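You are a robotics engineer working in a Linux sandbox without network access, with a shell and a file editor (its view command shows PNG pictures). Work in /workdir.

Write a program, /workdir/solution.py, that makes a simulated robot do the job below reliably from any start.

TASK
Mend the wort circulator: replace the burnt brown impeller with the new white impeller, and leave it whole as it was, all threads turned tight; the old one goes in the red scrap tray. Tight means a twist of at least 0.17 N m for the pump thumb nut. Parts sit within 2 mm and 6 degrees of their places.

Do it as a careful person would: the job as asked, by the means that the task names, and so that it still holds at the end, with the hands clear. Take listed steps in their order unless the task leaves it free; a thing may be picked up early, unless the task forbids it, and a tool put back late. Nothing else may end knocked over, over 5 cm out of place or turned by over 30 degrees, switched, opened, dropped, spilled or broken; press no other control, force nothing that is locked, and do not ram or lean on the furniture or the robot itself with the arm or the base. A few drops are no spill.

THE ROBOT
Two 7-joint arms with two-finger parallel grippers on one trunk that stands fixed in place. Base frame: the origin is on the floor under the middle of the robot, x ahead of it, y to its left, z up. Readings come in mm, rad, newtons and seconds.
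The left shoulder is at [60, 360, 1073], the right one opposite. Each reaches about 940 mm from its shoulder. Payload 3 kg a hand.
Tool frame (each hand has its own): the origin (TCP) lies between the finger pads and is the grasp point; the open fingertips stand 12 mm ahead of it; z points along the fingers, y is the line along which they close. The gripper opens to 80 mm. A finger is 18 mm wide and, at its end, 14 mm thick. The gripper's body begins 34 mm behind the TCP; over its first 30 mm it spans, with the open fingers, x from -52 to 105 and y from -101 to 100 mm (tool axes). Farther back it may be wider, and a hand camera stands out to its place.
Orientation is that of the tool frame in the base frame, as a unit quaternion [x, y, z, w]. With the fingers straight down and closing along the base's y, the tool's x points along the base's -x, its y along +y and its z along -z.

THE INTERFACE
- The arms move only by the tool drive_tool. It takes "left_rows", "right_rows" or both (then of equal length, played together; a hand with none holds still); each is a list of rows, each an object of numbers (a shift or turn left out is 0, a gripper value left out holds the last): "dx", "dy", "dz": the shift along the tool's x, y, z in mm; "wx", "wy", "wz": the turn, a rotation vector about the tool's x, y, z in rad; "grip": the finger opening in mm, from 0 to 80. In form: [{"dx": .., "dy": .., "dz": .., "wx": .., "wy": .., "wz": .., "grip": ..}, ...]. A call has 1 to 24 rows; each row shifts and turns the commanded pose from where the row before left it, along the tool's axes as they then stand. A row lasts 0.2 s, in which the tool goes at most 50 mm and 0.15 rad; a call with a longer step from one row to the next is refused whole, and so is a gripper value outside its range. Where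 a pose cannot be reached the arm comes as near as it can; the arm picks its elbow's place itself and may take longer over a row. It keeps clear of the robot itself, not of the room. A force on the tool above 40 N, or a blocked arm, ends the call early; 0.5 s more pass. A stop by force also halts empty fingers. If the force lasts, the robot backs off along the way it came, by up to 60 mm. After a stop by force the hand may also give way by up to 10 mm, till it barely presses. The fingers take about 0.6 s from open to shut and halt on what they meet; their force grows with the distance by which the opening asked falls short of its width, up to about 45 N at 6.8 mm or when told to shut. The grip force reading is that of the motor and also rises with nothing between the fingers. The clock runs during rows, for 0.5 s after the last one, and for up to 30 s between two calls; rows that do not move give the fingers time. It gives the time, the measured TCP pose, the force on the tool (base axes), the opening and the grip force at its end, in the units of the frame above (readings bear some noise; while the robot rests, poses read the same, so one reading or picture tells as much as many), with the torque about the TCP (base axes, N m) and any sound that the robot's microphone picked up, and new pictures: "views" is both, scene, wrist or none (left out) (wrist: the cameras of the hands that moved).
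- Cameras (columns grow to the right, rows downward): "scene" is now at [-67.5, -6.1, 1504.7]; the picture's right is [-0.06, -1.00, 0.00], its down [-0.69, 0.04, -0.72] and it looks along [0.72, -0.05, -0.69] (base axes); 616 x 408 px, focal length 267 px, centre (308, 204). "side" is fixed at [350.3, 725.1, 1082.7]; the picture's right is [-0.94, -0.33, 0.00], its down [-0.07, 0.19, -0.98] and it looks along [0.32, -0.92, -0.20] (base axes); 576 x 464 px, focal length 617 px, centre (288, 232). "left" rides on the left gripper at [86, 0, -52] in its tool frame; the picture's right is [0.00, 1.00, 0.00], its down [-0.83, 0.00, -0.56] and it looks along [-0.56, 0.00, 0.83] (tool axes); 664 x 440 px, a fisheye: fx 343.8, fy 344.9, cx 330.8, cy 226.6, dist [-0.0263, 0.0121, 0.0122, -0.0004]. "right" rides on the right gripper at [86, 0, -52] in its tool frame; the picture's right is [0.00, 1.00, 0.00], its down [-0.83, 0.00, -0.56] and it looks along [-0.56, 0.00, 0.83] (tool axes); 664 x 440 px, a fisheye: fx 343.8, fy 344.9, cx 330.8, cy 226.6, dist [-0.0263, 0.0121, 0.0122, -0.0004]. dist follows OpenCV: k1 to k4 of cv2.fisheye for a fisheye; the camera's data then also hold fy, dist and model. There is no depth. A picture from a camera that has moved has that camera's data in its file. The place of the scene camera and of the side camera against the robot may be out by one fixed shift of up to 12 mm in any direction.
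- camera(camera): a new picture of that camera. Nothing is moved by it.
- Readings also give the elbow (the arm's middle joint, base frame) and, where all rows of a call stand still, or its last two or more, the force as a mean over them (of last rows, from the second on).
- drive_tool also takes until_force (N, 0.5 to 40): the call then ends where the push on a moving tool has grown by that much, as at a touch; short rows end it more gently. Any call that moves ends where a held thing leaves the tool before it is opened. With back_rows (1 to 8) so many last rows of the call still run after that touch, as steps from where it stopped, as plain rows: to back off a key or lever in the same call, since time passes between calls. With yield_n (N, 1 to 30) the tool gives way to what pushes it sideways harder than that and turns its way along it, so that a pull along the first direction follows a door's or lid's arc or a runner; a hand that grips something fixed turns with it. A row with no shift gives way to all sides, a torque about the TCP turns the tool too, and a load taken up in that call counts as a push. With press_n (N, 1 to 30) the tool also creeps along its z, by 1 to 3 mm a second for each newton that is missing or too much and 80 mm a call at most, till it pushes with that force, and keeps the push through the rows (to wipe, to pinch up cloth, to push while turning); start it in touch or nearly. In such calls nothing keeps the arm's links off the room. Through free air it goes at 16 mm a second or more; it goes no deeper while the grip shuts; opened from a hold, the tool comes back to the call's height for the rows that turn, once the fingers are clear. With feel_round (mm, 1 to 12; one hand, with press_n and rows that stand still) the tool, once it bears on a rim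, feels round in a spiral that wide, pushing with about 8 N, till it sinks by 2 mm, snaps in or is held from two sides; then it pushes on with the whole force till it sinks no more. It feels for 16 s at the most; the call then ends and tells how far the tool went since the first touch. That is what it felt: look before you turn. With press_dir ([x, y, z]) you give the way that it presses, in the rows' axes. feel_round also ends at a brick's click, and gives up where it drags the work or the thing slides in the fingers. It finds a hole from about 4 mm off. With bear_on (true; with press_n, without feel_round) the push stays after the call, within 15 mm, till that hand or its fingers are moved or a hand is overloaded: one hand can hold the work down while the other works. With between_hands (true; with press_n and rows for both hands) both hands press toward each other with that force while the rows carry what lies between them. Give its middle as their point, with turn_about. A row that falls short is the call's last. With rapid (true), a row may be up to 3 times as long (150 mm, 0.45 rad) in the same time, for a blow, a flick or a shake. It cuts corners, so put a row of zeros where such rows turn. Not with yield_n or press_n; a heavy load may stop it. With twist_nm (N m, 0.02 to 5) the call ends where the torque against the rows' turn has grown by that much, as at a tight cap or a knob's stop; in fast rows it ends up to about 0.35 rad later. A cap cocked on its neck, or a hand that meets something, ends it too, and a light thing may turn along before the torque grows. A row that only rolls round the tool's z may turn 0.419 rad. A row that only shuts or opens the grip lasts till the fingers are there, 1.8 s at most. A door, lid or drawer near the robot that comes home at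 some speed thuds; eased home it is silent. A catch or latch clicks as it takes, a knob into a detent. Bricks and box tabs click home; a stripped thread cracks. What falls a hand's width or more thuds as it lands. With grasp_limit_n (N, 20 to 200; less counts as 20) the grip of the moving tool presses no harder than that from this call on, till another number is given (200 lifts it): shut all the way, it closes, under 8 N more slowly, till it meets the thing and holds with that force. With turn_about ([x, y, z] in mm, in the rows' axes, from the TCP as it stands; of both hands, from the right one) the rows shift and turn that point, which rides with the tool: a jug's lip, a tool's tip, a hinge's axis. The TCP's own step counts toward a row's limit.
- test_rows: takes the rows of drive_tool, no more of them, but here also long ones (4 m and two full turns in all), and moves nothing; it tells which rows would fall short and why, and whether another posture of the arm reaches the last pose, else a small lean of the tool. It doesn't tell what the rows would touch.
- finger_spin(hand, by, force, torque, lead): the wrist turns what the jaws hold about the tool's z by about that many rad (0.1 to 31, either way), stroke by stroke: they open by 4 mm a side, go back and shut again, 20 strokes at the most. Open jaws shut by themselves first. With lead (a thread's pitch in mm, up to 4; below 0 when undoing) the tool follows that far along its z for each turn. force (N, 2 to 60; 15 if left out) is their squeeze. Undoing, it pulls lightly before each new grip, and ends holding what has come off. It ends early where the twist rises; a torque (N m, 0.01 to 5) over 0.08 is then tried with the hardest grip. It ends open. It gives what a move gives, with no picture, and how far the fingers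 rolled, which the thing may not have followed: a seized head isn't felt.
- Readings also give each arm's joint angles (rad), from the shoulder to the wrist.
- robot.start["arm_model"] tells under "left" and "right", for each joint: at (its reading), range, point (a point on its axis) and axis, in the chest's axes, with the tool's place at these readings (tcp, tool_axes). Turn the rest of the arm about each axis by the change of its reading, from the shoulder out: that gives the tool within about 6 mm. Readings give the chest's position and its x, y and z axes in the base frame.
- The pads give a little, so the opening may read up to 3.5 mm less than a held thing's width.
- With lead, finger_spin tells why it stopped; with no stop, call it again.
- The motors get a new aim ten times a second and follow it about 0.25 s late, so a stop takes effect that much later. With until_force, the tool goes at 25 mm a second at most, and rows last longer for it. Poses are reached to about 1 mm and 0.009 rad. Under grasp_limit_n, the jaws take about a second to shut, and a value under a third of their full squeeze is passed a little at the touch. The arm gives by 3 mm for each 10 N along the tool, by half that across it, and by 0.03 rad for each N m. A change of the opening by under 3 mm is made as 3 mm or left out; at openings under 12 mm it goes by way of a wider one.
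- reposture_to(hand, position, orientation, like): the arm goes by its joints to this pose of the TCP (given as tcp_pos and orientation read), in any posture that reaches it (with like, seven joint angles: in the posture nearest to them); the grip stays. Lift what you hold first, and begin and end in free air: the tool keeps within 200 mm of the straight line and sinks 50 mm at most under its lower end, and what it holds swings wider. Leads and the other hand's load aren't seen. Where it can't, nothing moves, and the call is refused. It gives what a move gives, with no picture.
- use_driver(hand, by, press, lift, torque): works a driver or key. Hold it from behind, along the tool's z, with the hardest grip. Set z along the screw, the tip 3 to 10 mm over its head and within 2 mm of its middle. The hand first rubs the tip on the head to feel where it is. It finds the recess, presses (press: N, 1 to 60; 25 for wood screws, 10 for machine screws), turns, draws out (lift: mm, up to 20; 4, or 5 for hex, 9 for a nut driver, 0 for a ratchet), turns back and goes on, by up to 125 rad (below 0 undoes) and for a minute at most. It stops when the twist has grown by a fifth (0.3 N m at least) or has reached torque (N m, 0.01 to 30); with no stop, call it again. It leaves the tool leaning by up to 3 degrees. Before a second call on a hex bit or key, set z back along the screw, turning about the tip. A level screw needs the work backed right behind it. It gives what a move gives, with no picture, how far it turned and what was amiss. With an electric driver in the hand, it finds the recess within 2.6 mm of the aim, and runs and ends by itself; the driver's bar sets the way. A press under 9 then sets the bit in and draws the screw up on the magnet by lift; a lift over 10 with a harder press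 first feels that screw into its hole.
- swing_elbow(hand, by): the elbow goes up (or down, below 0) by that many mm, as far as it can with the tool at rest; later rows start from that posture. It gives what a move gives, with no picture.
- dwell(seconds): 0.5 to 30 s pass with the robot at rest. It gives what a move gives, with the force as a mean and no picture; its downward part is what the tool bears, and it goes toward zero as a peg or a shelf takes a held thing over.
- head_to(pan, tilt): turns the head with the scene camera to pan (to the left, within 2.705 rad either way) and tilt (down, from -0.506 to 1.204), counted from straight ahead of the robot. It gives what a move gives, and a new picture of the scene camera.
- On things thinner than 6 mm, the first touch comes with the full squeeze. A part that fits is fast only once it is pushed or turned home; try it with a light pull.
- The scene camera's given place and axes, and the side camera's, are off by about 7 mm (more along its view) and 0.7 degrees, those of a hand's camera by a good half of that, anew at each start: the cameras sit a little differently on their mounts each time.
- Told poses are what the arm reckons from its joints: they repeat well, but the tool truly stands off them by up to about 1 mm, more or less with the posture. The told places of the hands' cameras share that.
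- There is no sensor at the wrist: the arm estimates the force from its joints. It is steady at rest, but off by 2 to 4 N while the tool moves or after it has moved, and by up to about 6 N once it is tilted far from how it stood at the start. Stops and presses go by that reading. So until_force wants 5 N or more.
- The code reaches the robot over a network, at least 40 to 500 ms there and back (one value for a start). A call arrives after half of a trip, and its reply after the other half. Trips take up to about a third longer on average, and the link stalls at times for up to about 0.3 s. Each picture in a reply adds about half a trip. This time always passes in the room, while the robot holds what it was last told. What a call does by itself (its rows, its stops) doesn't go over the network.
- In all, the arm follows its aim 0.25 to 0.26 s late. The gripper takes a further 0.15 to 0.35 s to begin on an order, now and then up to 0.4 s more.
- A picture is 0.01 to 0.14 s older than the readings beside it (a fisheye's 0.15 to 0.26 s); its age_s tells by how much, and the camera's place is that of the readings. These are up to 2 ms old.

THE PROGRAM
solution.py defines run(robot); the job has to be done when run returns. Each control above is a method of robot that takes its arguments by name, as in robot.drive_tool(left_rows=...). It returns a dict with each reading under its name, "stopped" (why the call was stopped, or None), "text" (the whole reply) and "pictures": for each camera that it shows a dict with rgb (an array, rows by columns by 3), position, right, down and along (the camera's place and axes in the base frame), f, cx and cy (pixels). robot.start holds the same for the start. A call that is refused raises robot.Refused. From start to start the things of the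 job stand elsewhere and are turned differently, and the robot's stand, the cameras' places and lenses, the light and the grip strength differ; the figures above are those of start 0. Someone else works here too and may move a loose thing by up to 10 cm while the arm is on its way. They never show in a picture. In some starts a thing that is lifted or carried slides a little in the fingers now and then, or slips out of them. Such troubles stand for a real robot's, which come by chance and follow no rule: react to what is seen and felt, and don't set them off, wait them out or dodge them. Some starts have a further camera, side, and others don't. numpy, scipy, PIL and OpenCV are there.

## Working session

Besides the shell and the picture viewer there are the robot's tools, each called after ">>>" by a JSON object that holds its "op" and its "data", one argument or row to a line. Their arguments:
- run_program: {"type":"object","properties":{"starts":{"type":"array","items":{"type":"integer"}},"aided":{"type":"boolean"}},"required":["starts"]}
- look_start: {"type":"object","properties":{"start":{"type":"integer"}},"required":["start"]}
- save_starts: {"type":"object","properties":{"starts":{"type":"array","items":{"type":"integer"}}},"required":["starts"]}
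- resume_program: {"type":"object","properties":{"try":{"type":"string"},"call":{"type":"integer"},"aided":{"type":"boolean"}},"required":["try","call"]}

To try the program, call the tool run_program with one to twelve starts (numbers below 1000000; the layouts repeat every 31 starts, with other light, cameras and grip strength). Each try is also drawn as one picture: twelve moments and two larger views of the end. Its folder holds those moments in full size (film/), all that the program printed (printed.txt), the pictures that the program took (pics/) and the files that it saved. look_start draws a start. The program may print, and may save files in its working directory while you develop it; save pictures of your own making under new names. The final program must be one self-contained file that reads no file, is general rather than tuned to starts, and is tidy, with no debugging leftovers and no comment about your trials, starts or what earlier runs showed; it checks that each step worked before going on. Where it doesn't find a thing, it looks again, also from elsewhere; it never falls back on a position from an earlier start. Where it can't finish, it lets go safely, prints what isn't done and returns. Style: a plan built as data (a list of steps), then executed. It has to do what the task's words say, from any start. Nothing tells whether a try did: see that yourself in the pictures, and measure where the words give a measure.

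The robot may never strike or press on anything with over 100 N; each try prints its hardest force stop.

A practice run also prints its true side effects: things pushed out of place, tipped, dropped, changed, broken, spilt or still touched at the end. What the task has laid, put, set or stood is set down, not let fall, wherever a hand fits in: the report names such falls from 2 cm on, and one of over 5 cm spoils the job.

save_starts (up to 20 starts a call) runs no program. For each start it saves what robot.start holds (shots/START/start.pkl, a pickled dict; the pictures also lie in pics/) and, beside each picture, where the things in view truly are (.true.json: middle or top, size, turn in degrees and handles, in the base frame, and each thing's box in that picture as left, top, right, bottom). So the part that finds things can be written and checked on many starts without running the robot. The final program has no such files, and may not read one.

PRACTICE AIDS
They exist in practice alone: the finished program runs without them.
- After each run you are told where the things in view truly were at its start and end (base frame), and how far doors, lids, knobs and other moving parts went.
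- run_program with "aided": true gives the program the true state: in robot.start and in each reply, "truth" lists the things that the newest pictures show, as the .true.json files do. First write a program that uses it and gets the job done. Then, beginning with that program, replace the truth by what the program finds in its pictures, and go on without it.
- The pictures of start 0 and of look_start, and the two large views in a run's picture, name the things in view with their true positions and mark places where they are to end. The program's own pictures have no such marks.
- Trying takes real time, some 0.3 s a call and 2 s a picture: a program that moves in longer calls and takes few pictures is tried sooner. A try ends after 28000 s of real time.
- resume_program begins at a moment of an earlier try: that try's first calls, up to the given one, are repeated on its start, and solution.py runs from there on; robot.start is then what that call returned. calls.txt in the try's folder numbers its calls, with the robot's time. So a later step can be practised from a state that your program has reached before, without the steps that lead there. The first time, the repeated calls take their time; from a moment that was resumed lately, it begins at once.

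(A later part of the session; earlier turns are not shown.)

View /workdir/dev/a.png

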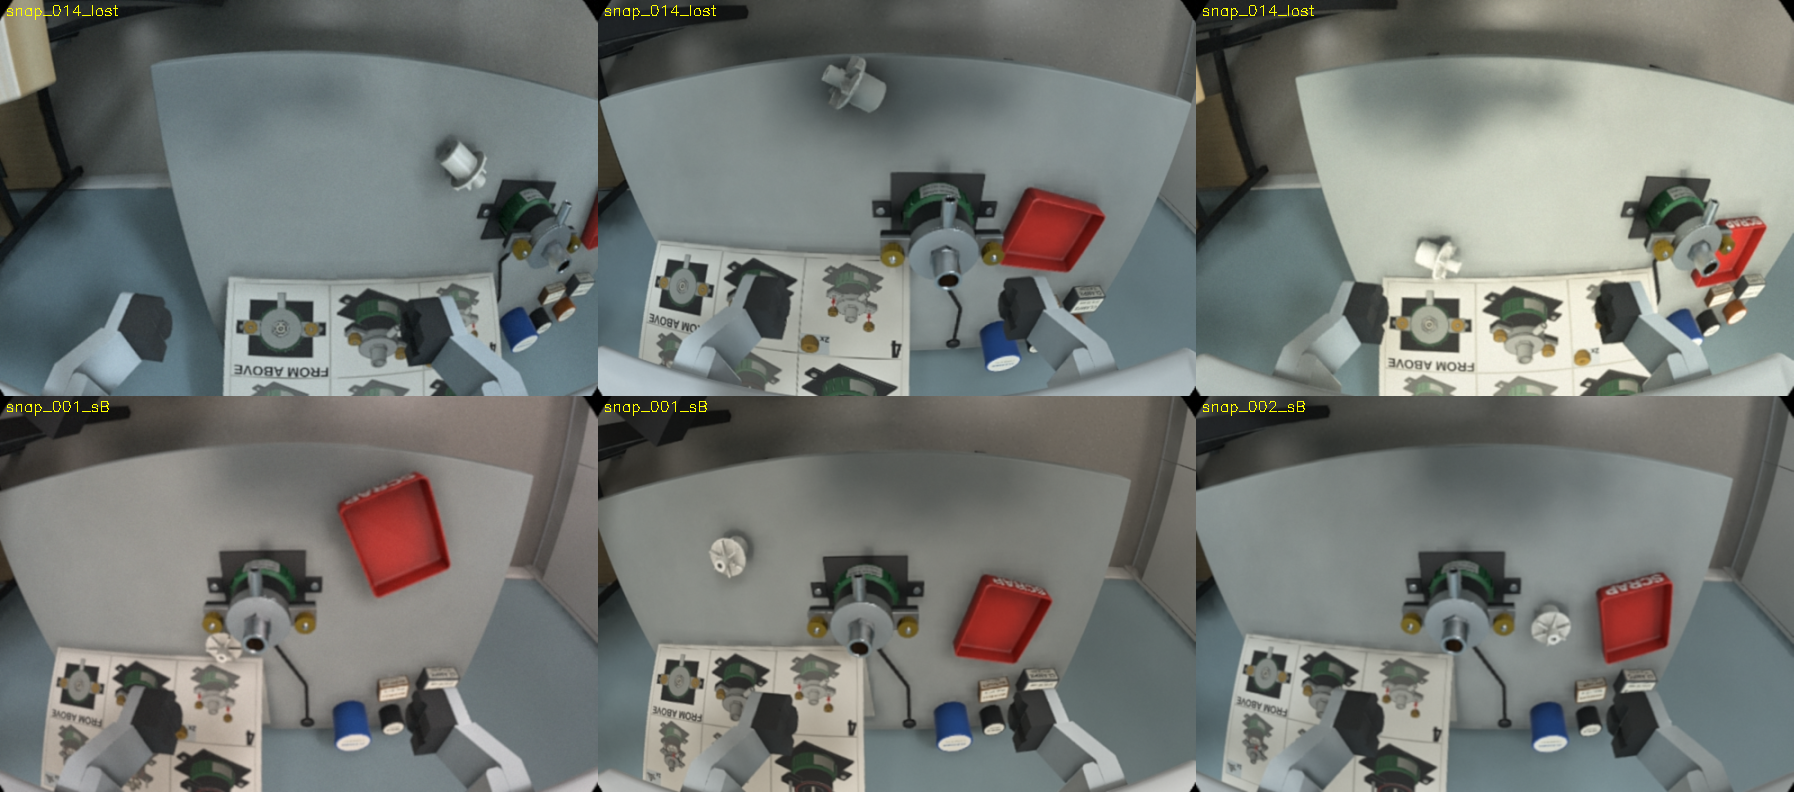

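```bash
cd /workdir; ls; ls dev; ls runs | head -50; cat dev/xlib.py; cat dev/cam.py; cat dev/v.py
```

```text
dev
pics
runs
shots
solution.py
start0
a.png
b.png
cam.py
e1.py
e10.py
e2.py
e3.py
e4.py
e5.py
e6.py
e7.py
e8.py
e9.py
m_right.png
m_scene.png
mont.py
p.py
summ.py
t.py
v.py
xlib.py
003_start0
004_start0
005_start0
006_start0
007_start0
008_start0
009_start0
010_start0
011_start0
012_start0
013_start1
013_start13
013_start15
013_start19
013_start26
013_start27
013_start29
013_start3
013_start5
013_start7
013_start8
013_start9
import numpy as np, cv2, pickle, math, json
from scipy.spatial.transform import Rotation as Rot
np.set_printoptions(precision=2, suppress=True, linewidth=160)
def down(yaw=0.0):
    return Rot.from_euler('z', yaw).as_matrix() @ np.diag([-1., 1, -1])
class X:
    def __init__(s, robot):
        s.r = robot; s.last = robot.start; s.n = 0; s.cmd = {h: s.pose(h) for h in ('left','right')}
    def pose(s, h):
        return np.array(s.last[h+'_tcp_pos'], float), Rot.from_quat(s.last[h+'_orientation']).as_matrix()
    def call(s, name, show=True, **k):
        r = getattr(s.r, name)(**k)
        if 'left_tcp_pos' in r or 'right_tcp_pos' in r:
            s.last = {**s.last, **r}
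        for h in ('left','right'):
            if k.get(h+'_rows'):
                p, R = s.cmd[h]
                for w in k[h+'_rows']:
                    p = p + R @ [w.get('d'+a,0) for a in 'xyz']; R = R @ Rot.from_rotvec([w.get('w'+a,0) for a in 'xyz']).as_matrix()
                s.cmd[h] = (p, R)
                if r['stopped'] or 'press_n' in k or 'yield_n' in k: s.cmd[h] = s.pose(h)
            elif k.get('hand') == h: s.cmd[h] = s.pose(h)
        if show: print('>>', name, {a: b for a, b in k.items() if 'rows' not in a}, '\n', r['text'])
        return r
    def brief(s, h, tag=''):
        r = s.last; p, R = s.pose(h)
        e = Rot.from_matrix(R @ down().T).as_euler('xyz', degrees=True)
        print(tag, 't=%.1f' % r['clock'], h, p, e, 'F', r[h+'_contact_force'], 'T', r[h+'_ft_torque'], 'open', r[h+'_opening'], r[h+'_finger_force'], (r["stopped"] or "")[:30], *[l for l in r['text'].split('\n') if 'sound' in l or 'hear' in l])
    def rows(s, h, p1, R1=None, step=40., turn=0.13, grip=None, n=None):
        p, R = s.cmd[h]
        R1 = R if R1 is None else R1
        p1 = np.array(p1, float)
        w = Rot.from_matrix(R.T @ R1).as_rotvec()
        n = n or max(1, int(np.ceil(max(np.linalg.norm(p1-p)/step, np.linalg.norm(w)/turn))))
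        out = []
        for i in range(n):
            Ri = R @ Rot.from_rotvec(w*i/n).as_matrix()
            d = Ri.T @ (p1-p)/n
            row = dict(zip(('dx','dy','dz','wx','wy','wz'), map(float, (*d, *(w/n)))))
            if grip is not None: row['grip'] = grip
            out.append(row)
        return out
    def go(s, h, p1, R1=None, step=40., turn=0.13, grip=None, n=None, tag='go', show=False, **k):
        rows = s.rows(h, p1, R1, step, turn, grip, n)
        while rows:
            r = s.call('drive_tool', show=show, **{h+'_rows': rows[:24]}, **k)
            rows = rows[24:]
            if r['stopped']: break
        if not r['stopped'] and not k and np.linalg.norm(s.pose(h)[0]-p1) > 1.2 and tag != 'redo':
            s.brief(h, 'off'); Rw = s.cmd[h][1]; s.cmd[h] = s.pose(h)
            return s.go(h, p1, Rw, tag='redo')
        s.brief(h, tag)
        return r
    def do(s, h, rows, tag='do', show=False, **k):
        r = s.call('drive_tool', show=show, **{h+'_rows': rows}, **k)
        s.brief(h, tag)
        return r
    def snap(s, cam, tag=''):
        r = s.r.camera(camera=cam)
        pic = r['pictures'][cam]
        rec = dict(pic=pic, tag=tag, cam=cam, truth=r.get('truth'), **{k: v for k, v in s.last.items() if k.startswith(('left', 'right'))})
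        pickle.dump(rec, open('snap_%03d_%s.pkl' % (s.n, tag), 'wb')); s.n += 1
        return r
    def truth(s, r, name):
        return [t for t in r['truth'] if t['name'] == name and 'centre' in t]
    def tr(s, name, near=None):
        ts = [t for t in s.last['truth'] if name in t['name'] and 'centre' in t]
        if near is not None: ts = sorted(ts, key=lambda t: np.linalg.norm(np.array(t['centre'][:2])-near[:2]))[:1]
        for t in ts: print('     truth', t['name'], t['centre'], t['yaw'], t['tilt'], t['foot_top_z'])
        return ts
import numpy as np, cv2, pickle
from scipy.spatial.transform import Rotation as Rot
np.set_printoptions(precision=2, suppress=True, linewidth=160)
def proj(pic, P):
    P=np.atleast_2d(P).astype(float)
    A=np.array([pic['right'],pic['down'],pic['along']])
    q=(P-pic['position'])@A.T
    if 'dist' in pic:
        r=np.hypot(q[:,0],q[:,1])+1e-9; t=np.arctan2(r,q[:,2]); k=pic['dist']
        td=t*(1+k[0]*t**2+k[1]*t**4+k[2]*t**6+k[3]*t**8)
        return np.c_[pic['f']*td*q[:,0]/r+pic['cx'],pic['fy']*td*q[:,1]/r+pic['cy']]
    return np.c_[pic['f']*q[:,0]/q[:,2]+pic['cx'],pic['f']*q[:,1]/q[:,2]+pic['cy']]
def circ(c,r,z,n=90):
    a=np.linspace(0,2*np.pi,n,endpoint=False)
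    return np.c_[c[0]+r*np.cos(a),c[1]+r*np.sin(a),np.full(n,z)]
def load(f): return pickle.load(open(f,'rb'))
def overlay(pic, curves, box, sc):
    x0,y0,x1,y1=box
    a=cv2.resize(np.ascontiguousarray(pic['rgb'][y0:y1,x0:x1,::-1]),None,fx=sc,fy=sc,interpolation=cv2.INTER_CUBIC)
    for C in curves:
        for u,v in (proj(pic,C)-[x0,y0]+0.5)*sc-0.5:
            cv2.circle(a,(int(round(u)),int(round(v))),1,(0,0,255),-1)
    return a
import pickle,cv2,numpy as np,sys,glob
# usage: v.py out scale crop(x0,y0,x1,y1|-) cols files...
out,sc,crop,cols=sys.argv[1],float(sys.argv[2]),sys.argv[3],int(sys.argv[4])
ims=[]
for f in sys.argv[5:]:
    a=pickle.load(open(f,'rb'))['pic']['rgb'][:,:,::-1] if f.endswith('pkl') else cv2.imread(f)
    if crop!='-':
        x0,y0,x1,y1=map(int,crop.split(',')); a=a[y0:y1,x0:x1]
    a=cv2.resize(np.ascontiguousarray(a),None,fx=sc,fy=sc,interpolation=cv2.INTER_CUBIC if sc>=1 else cv2.INTER_AREA)
    cv2.putText(a,f.split('/')[-1][:-4],(5,15),0,.5,(0,255,255),1)
    ims.append(a)
H=max(i.shape[0] for i in ims);W=max(i.shape[1] for i in ims)
ims=[cv2.copyMakeBorder(i,0,H-i.shape[0],0,W-i.shape[1],0) for i in ims]
while len(ims)%cols: ims.append(ims[0]*0)
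cv2.imwrite(out,np.vstack([np.hstack(ims[i:i+cols]) for i in range(0,len(ims),cols)]))
```

```bash
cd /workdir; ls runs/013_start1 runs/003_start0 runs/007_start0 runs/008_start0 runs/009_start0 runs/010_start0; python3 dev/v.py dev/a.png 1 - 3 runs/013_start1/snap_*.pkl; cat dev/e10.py
```

```text
runs/003_start0:
calls.txt
film
film.png
pics
printed.txt
snap_000_a.pkl
snap_001_b.pkl
snap_002_y.pkl
snap_003_y.pkl
snap_004_y.pkl
snap_005_y.pkl
snap_006_n.pkl
snap_007_n.pkl
snap_008_n.pkl
snap_009_n.pkl
snap_010_n.pkl
snap_011_n.pkl
snap_012_i.pkl
snap_013_i.pkl
solution.py

runs/007_start0:
calls.txt
film
film.png
pics
printed.txt
snap_000_stud.pkl
snap_001_nuthold.pkl
snap_002_nuttab.pkl
snap_003_nuttab.pkl
snap_004_n2.pkl
snap_005_nonuts.pkl
snap_006_nonuts.pkl
snap_007_nonuts.pkl
snap_008_headheld.pkl
snap_009_headheld.pkl
snap_010_headheld.pkl
snap_011_headheld.pkl
snap_012_headheld.pkl
snap_013_headheld.pkl
snap_014_headheld.pkl
snap_015_headtab.pkl
snap_016_old.pkl
snap_017_old.pkl
snap_018_old.pkl
snap_019_old.pkl
solution.py

runs/008_start0:
calls.txt
film
film.png
pics
printed.txt
snap_000_n2.pkl
snap_001_nonuts.pkl
snap_002_nonuts.pkl
snap_003_nonuts.pkl
snap_004_headheld.pkl
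snap_005_headheld.pkl
snap_006_headheld.pkl
snap_007_headheld.pkl
snap_008_headheld.pkl
snap_009_headheld.pkl
snap_010_headheld.pkl
snap_011_headtab.pkl
snap_012_old.pkl
snap_013_old.pkl
snap_014_old.pkl
snap_015_old.pkl
solution.py

runs/009_start0:
calls.txt
film
film.png
pics
printed.txt
snap_000_oldheld.pkl
snap_001_oldheld.pkl
snap_002_oldheld.pkl
snap_003_intray.pkl
snap_004_empty.pkl
snap_005_empty.pkl
snap_006_empty.pkl
snap_007_new.pkl
snap_008_new.pkl
snap_009_new.pkl
snap_010_newheld.pkl
snap_011_newheld.pkl
snap_012_newheld.pkl
snap_013_newheld.pkl
snap_014_newin.pkl
solution.py

runs/010_start0:
calls.txt
film
film.png
pics
printed.txt
snap_000_newin.pkl
snap_001_headtab.pkl
snap_002_headheld.pkl
snap_003_headon.pkl
snap_004_nutheld.pkl
snap_005_nuton.pkl
solution.py

runs/013_start1:
calls.txt
film
film.png
pics
printed.txt
snap_000_sL.pkl
snap_001_sA.pkl
snap_002_sB.pkl
snap_003_c0.pkl
snap_004_c1.pkl
snap_005_c2.pkl
snap_006_c3.pkl
snap_007_c4.pkl
snap_008_c5.pkl
snap_009_sC.pkl
snap_010_w.pkl
snap_011_w.pkl
snap_012_wh.pkl
snap_013_wh.pkl
snap_014_w.pkl
snap_015_w.pkl
snap_016_wh.pkl
snap_017_wh.pkl
snap_018_w.pkl
snap_019_w.pkl
snap_020_wh.pkl
snap_021_wh.pkl
solution.py
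def run(robot):
    x = X(robot); h = 'right'
    T = robot.start['truth']
    nuts = [t for t in T if t['name']=='pump thumb nut']; yaw0 = np.radians(nuts[0]['yaw']+90)
    hd = [t for t in T if t['name']=='steel pump head'][0]
    Z = Rot.from_euler('z', yaw0).as_matrix()
    c = np.mean([t['centre'] for t in nuts],0); c[2] = 745
    P = lambda *v: c + Z@np.array(v,float)
    def ori(yaw, lean=0, roll=0):
        return Z @ Rot.from_euler('yx',[-np.radians(lean),np.radians(roll)]).as_matrix() @ down(np.radians(yaw))
    def view(h,p,R,tag):
        x.go(h,p,R,tag='redo'); x.do(h,[{}],'still'); x.cmd[h]=x.pose(h); x.snap(h,tag); x.tr('white'); x.tr('tray')
    if yaw0 > -0.3: view('left', P(-130,260,300), ori(0), 'sL')
    x.go('left',[380,420,1130],down())
    view(h,P(-130,-220,300),ori(0),'sA')
    view(h,P(-130,40,300),ori(0),'sB')
    view(h,P(-50,0,215),ori(0),'c0')
    view(h,P(-10,0,165),ori(0,20),'c1')
    view(h,P(-10,10,165),ori(-55,0,-15),'c2')
    view(h,P(-10,-10,165),ori(55,0,15),'c3')
    view(h,P(-10,-10,165),ori(110),'c4')
    view(h,P(-10,0,165),ori(0),'c5')
    def white():
        return [t for t in x.last['truth'] if t['name']=='white impeller']
    x.go(h,P(-130,0,250),ori(0)); x.snap(h,'sC')
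    if not white(): view(h,P(-130,-220,300),ori(0),'sA')
    w = np.array(white()[0]['centre'])
    if np.hypot(w[0]-60,w[1]+360) > 790:
        x.go(h,[380,-420,1130],down()); h='left'
    yaw = 0
    for rep in range(3):
        for k in range(3):
            x.go(h,[w[0],w[1],900],ori(0),grip=34); x.snap(h,'w'); x.tr('white')
            if not white(): return
            w2 = np.array(white()[0]['centre'])
            if np.linalg.norm(w2-w)<3: break
            print('MOVED',w,w2); w = w2
        q = Z.T@(w-c)
        if abs(q[1])<135 and q[0]>-70: print('too near the pump'); return
        x.go(h,[w[0],w[1],835]); x.snap(h,'w'); x.tr('white')
        w2 = np.array(white()[0]['centre'])
        if np.linalg.norm(w2-w)>3: print('MOVED late',w,w2); w=w2; x.go(h,[*x.pose(h)[0][:2],900]); continue
        x.go(h,[w[0],w[1],802],until_force=8,step=5); x.do(h,[{'grip':0},{},{}],'shut'); x.tr('white'); x.snap(h,'wh')
        def rel():
            t=white()[0]; print('   REL',np.array(t['centre'])-x.pose(h)[0],t['yaw'],t['tilt'],x.last[h+'_opening'])
        rel()
        x.go(h,[w[0],w[1],900]); rel()
        for k in range(2):
            x.go(h,P(-110,q[1]-100 if q[1]<0 else q[1]+30,155)); rel()
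            x.go(h,P(-110,0,155)); rel()
            x.go(h,[w[0],w[1],900]); rel()
        x.snap(h,'wh')
        if x.last[h+'_opening']<10: print('LOST'); x.go(h,P(-130,q[1],250),grip=80); x.snap(h,'lost'); x.tr('white'); return
        x.go(h,[w[0],w[1],820]); x.go(h,[w[0],w[1],795],until_force=6,step=2); x.do(h,[{'grip':34},{}]); x.tr('white')
        x.go(h,[w[0],w[1],900]); x.go(h,P(-110,0,200)); w = np.array(white()[0]['centre'])
```

View /workdir/dev/a.png

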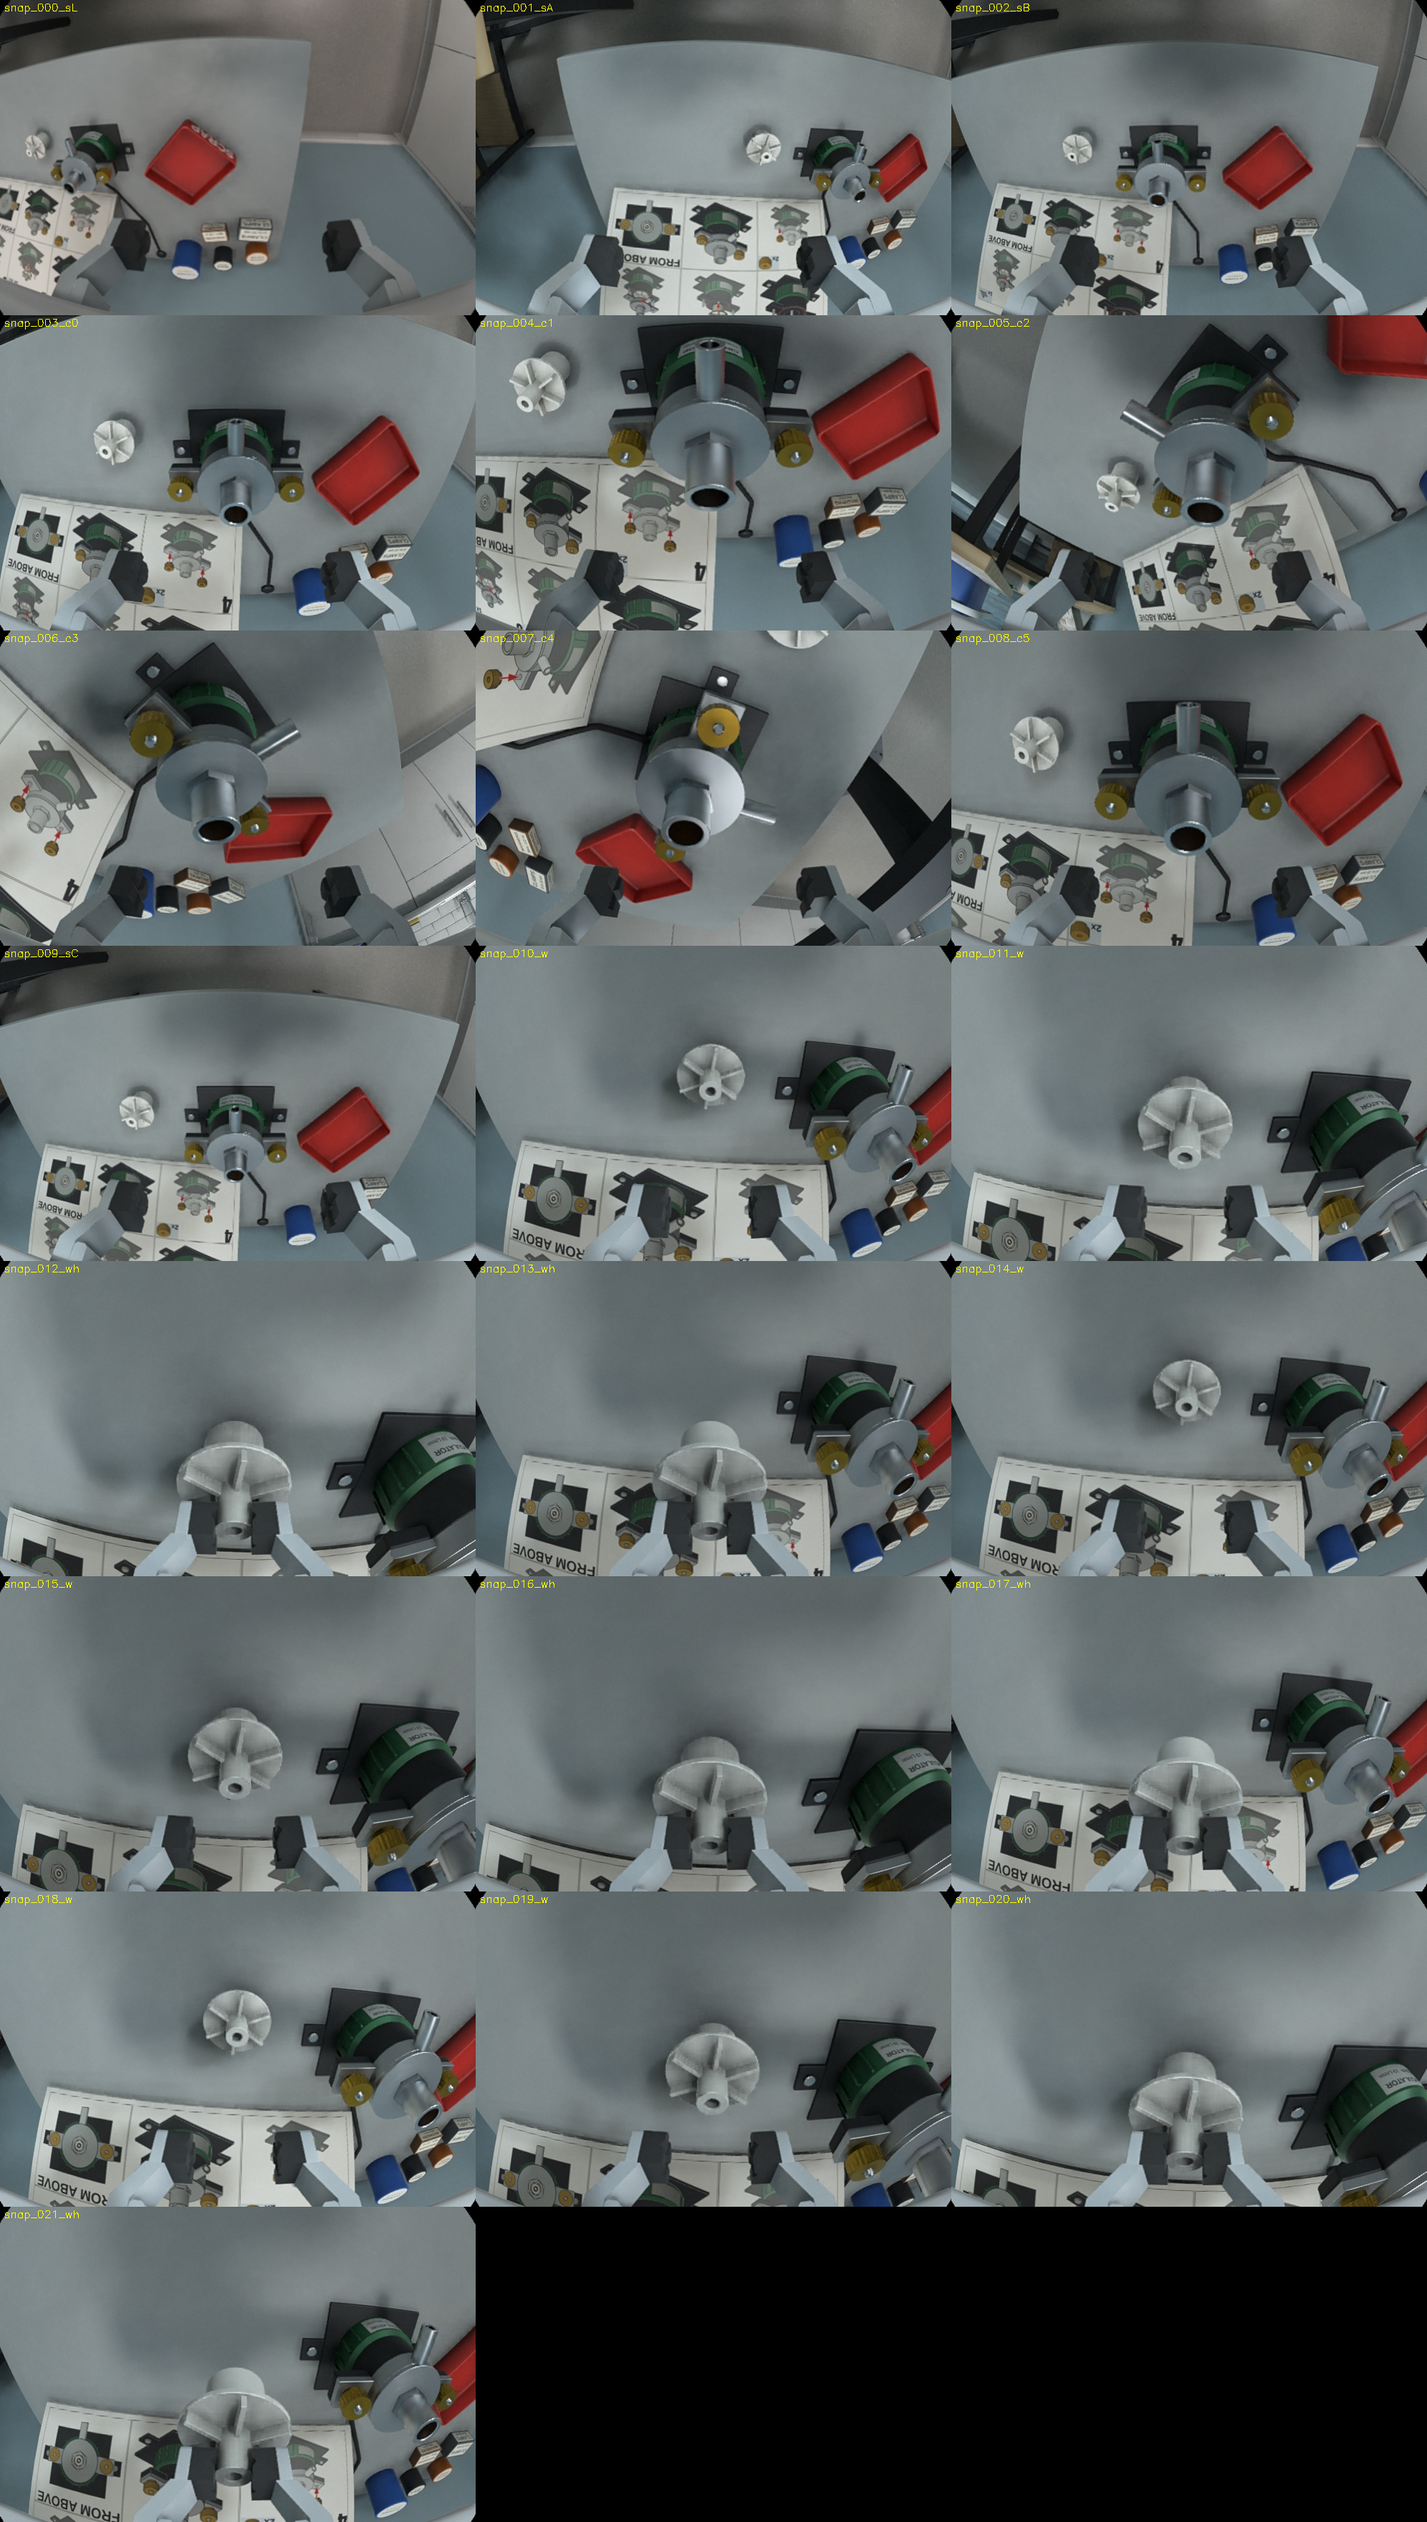

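View /workdir/start0/pics/000_scene.png

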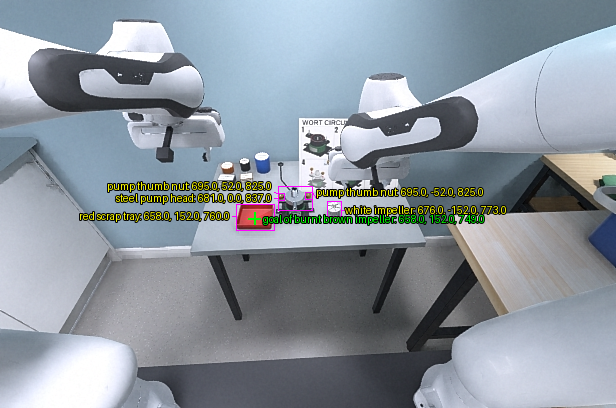

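```bash
cd /workdir; python3 dev/v.py dev/a.png 1 - 3 runs/007_start0/snap_00[0-3]*.pkl runs/008_start0/snap_00[1248]*.pkl runs/008_start0/snap_01[1235]*.pkl runs/009_start0/snap_00[0345]*.pkl  runs/010_start0/snap_00[145]*.pkl runs/003_start0/snap_00[78]*.pkl
```

```text
(no output)
```

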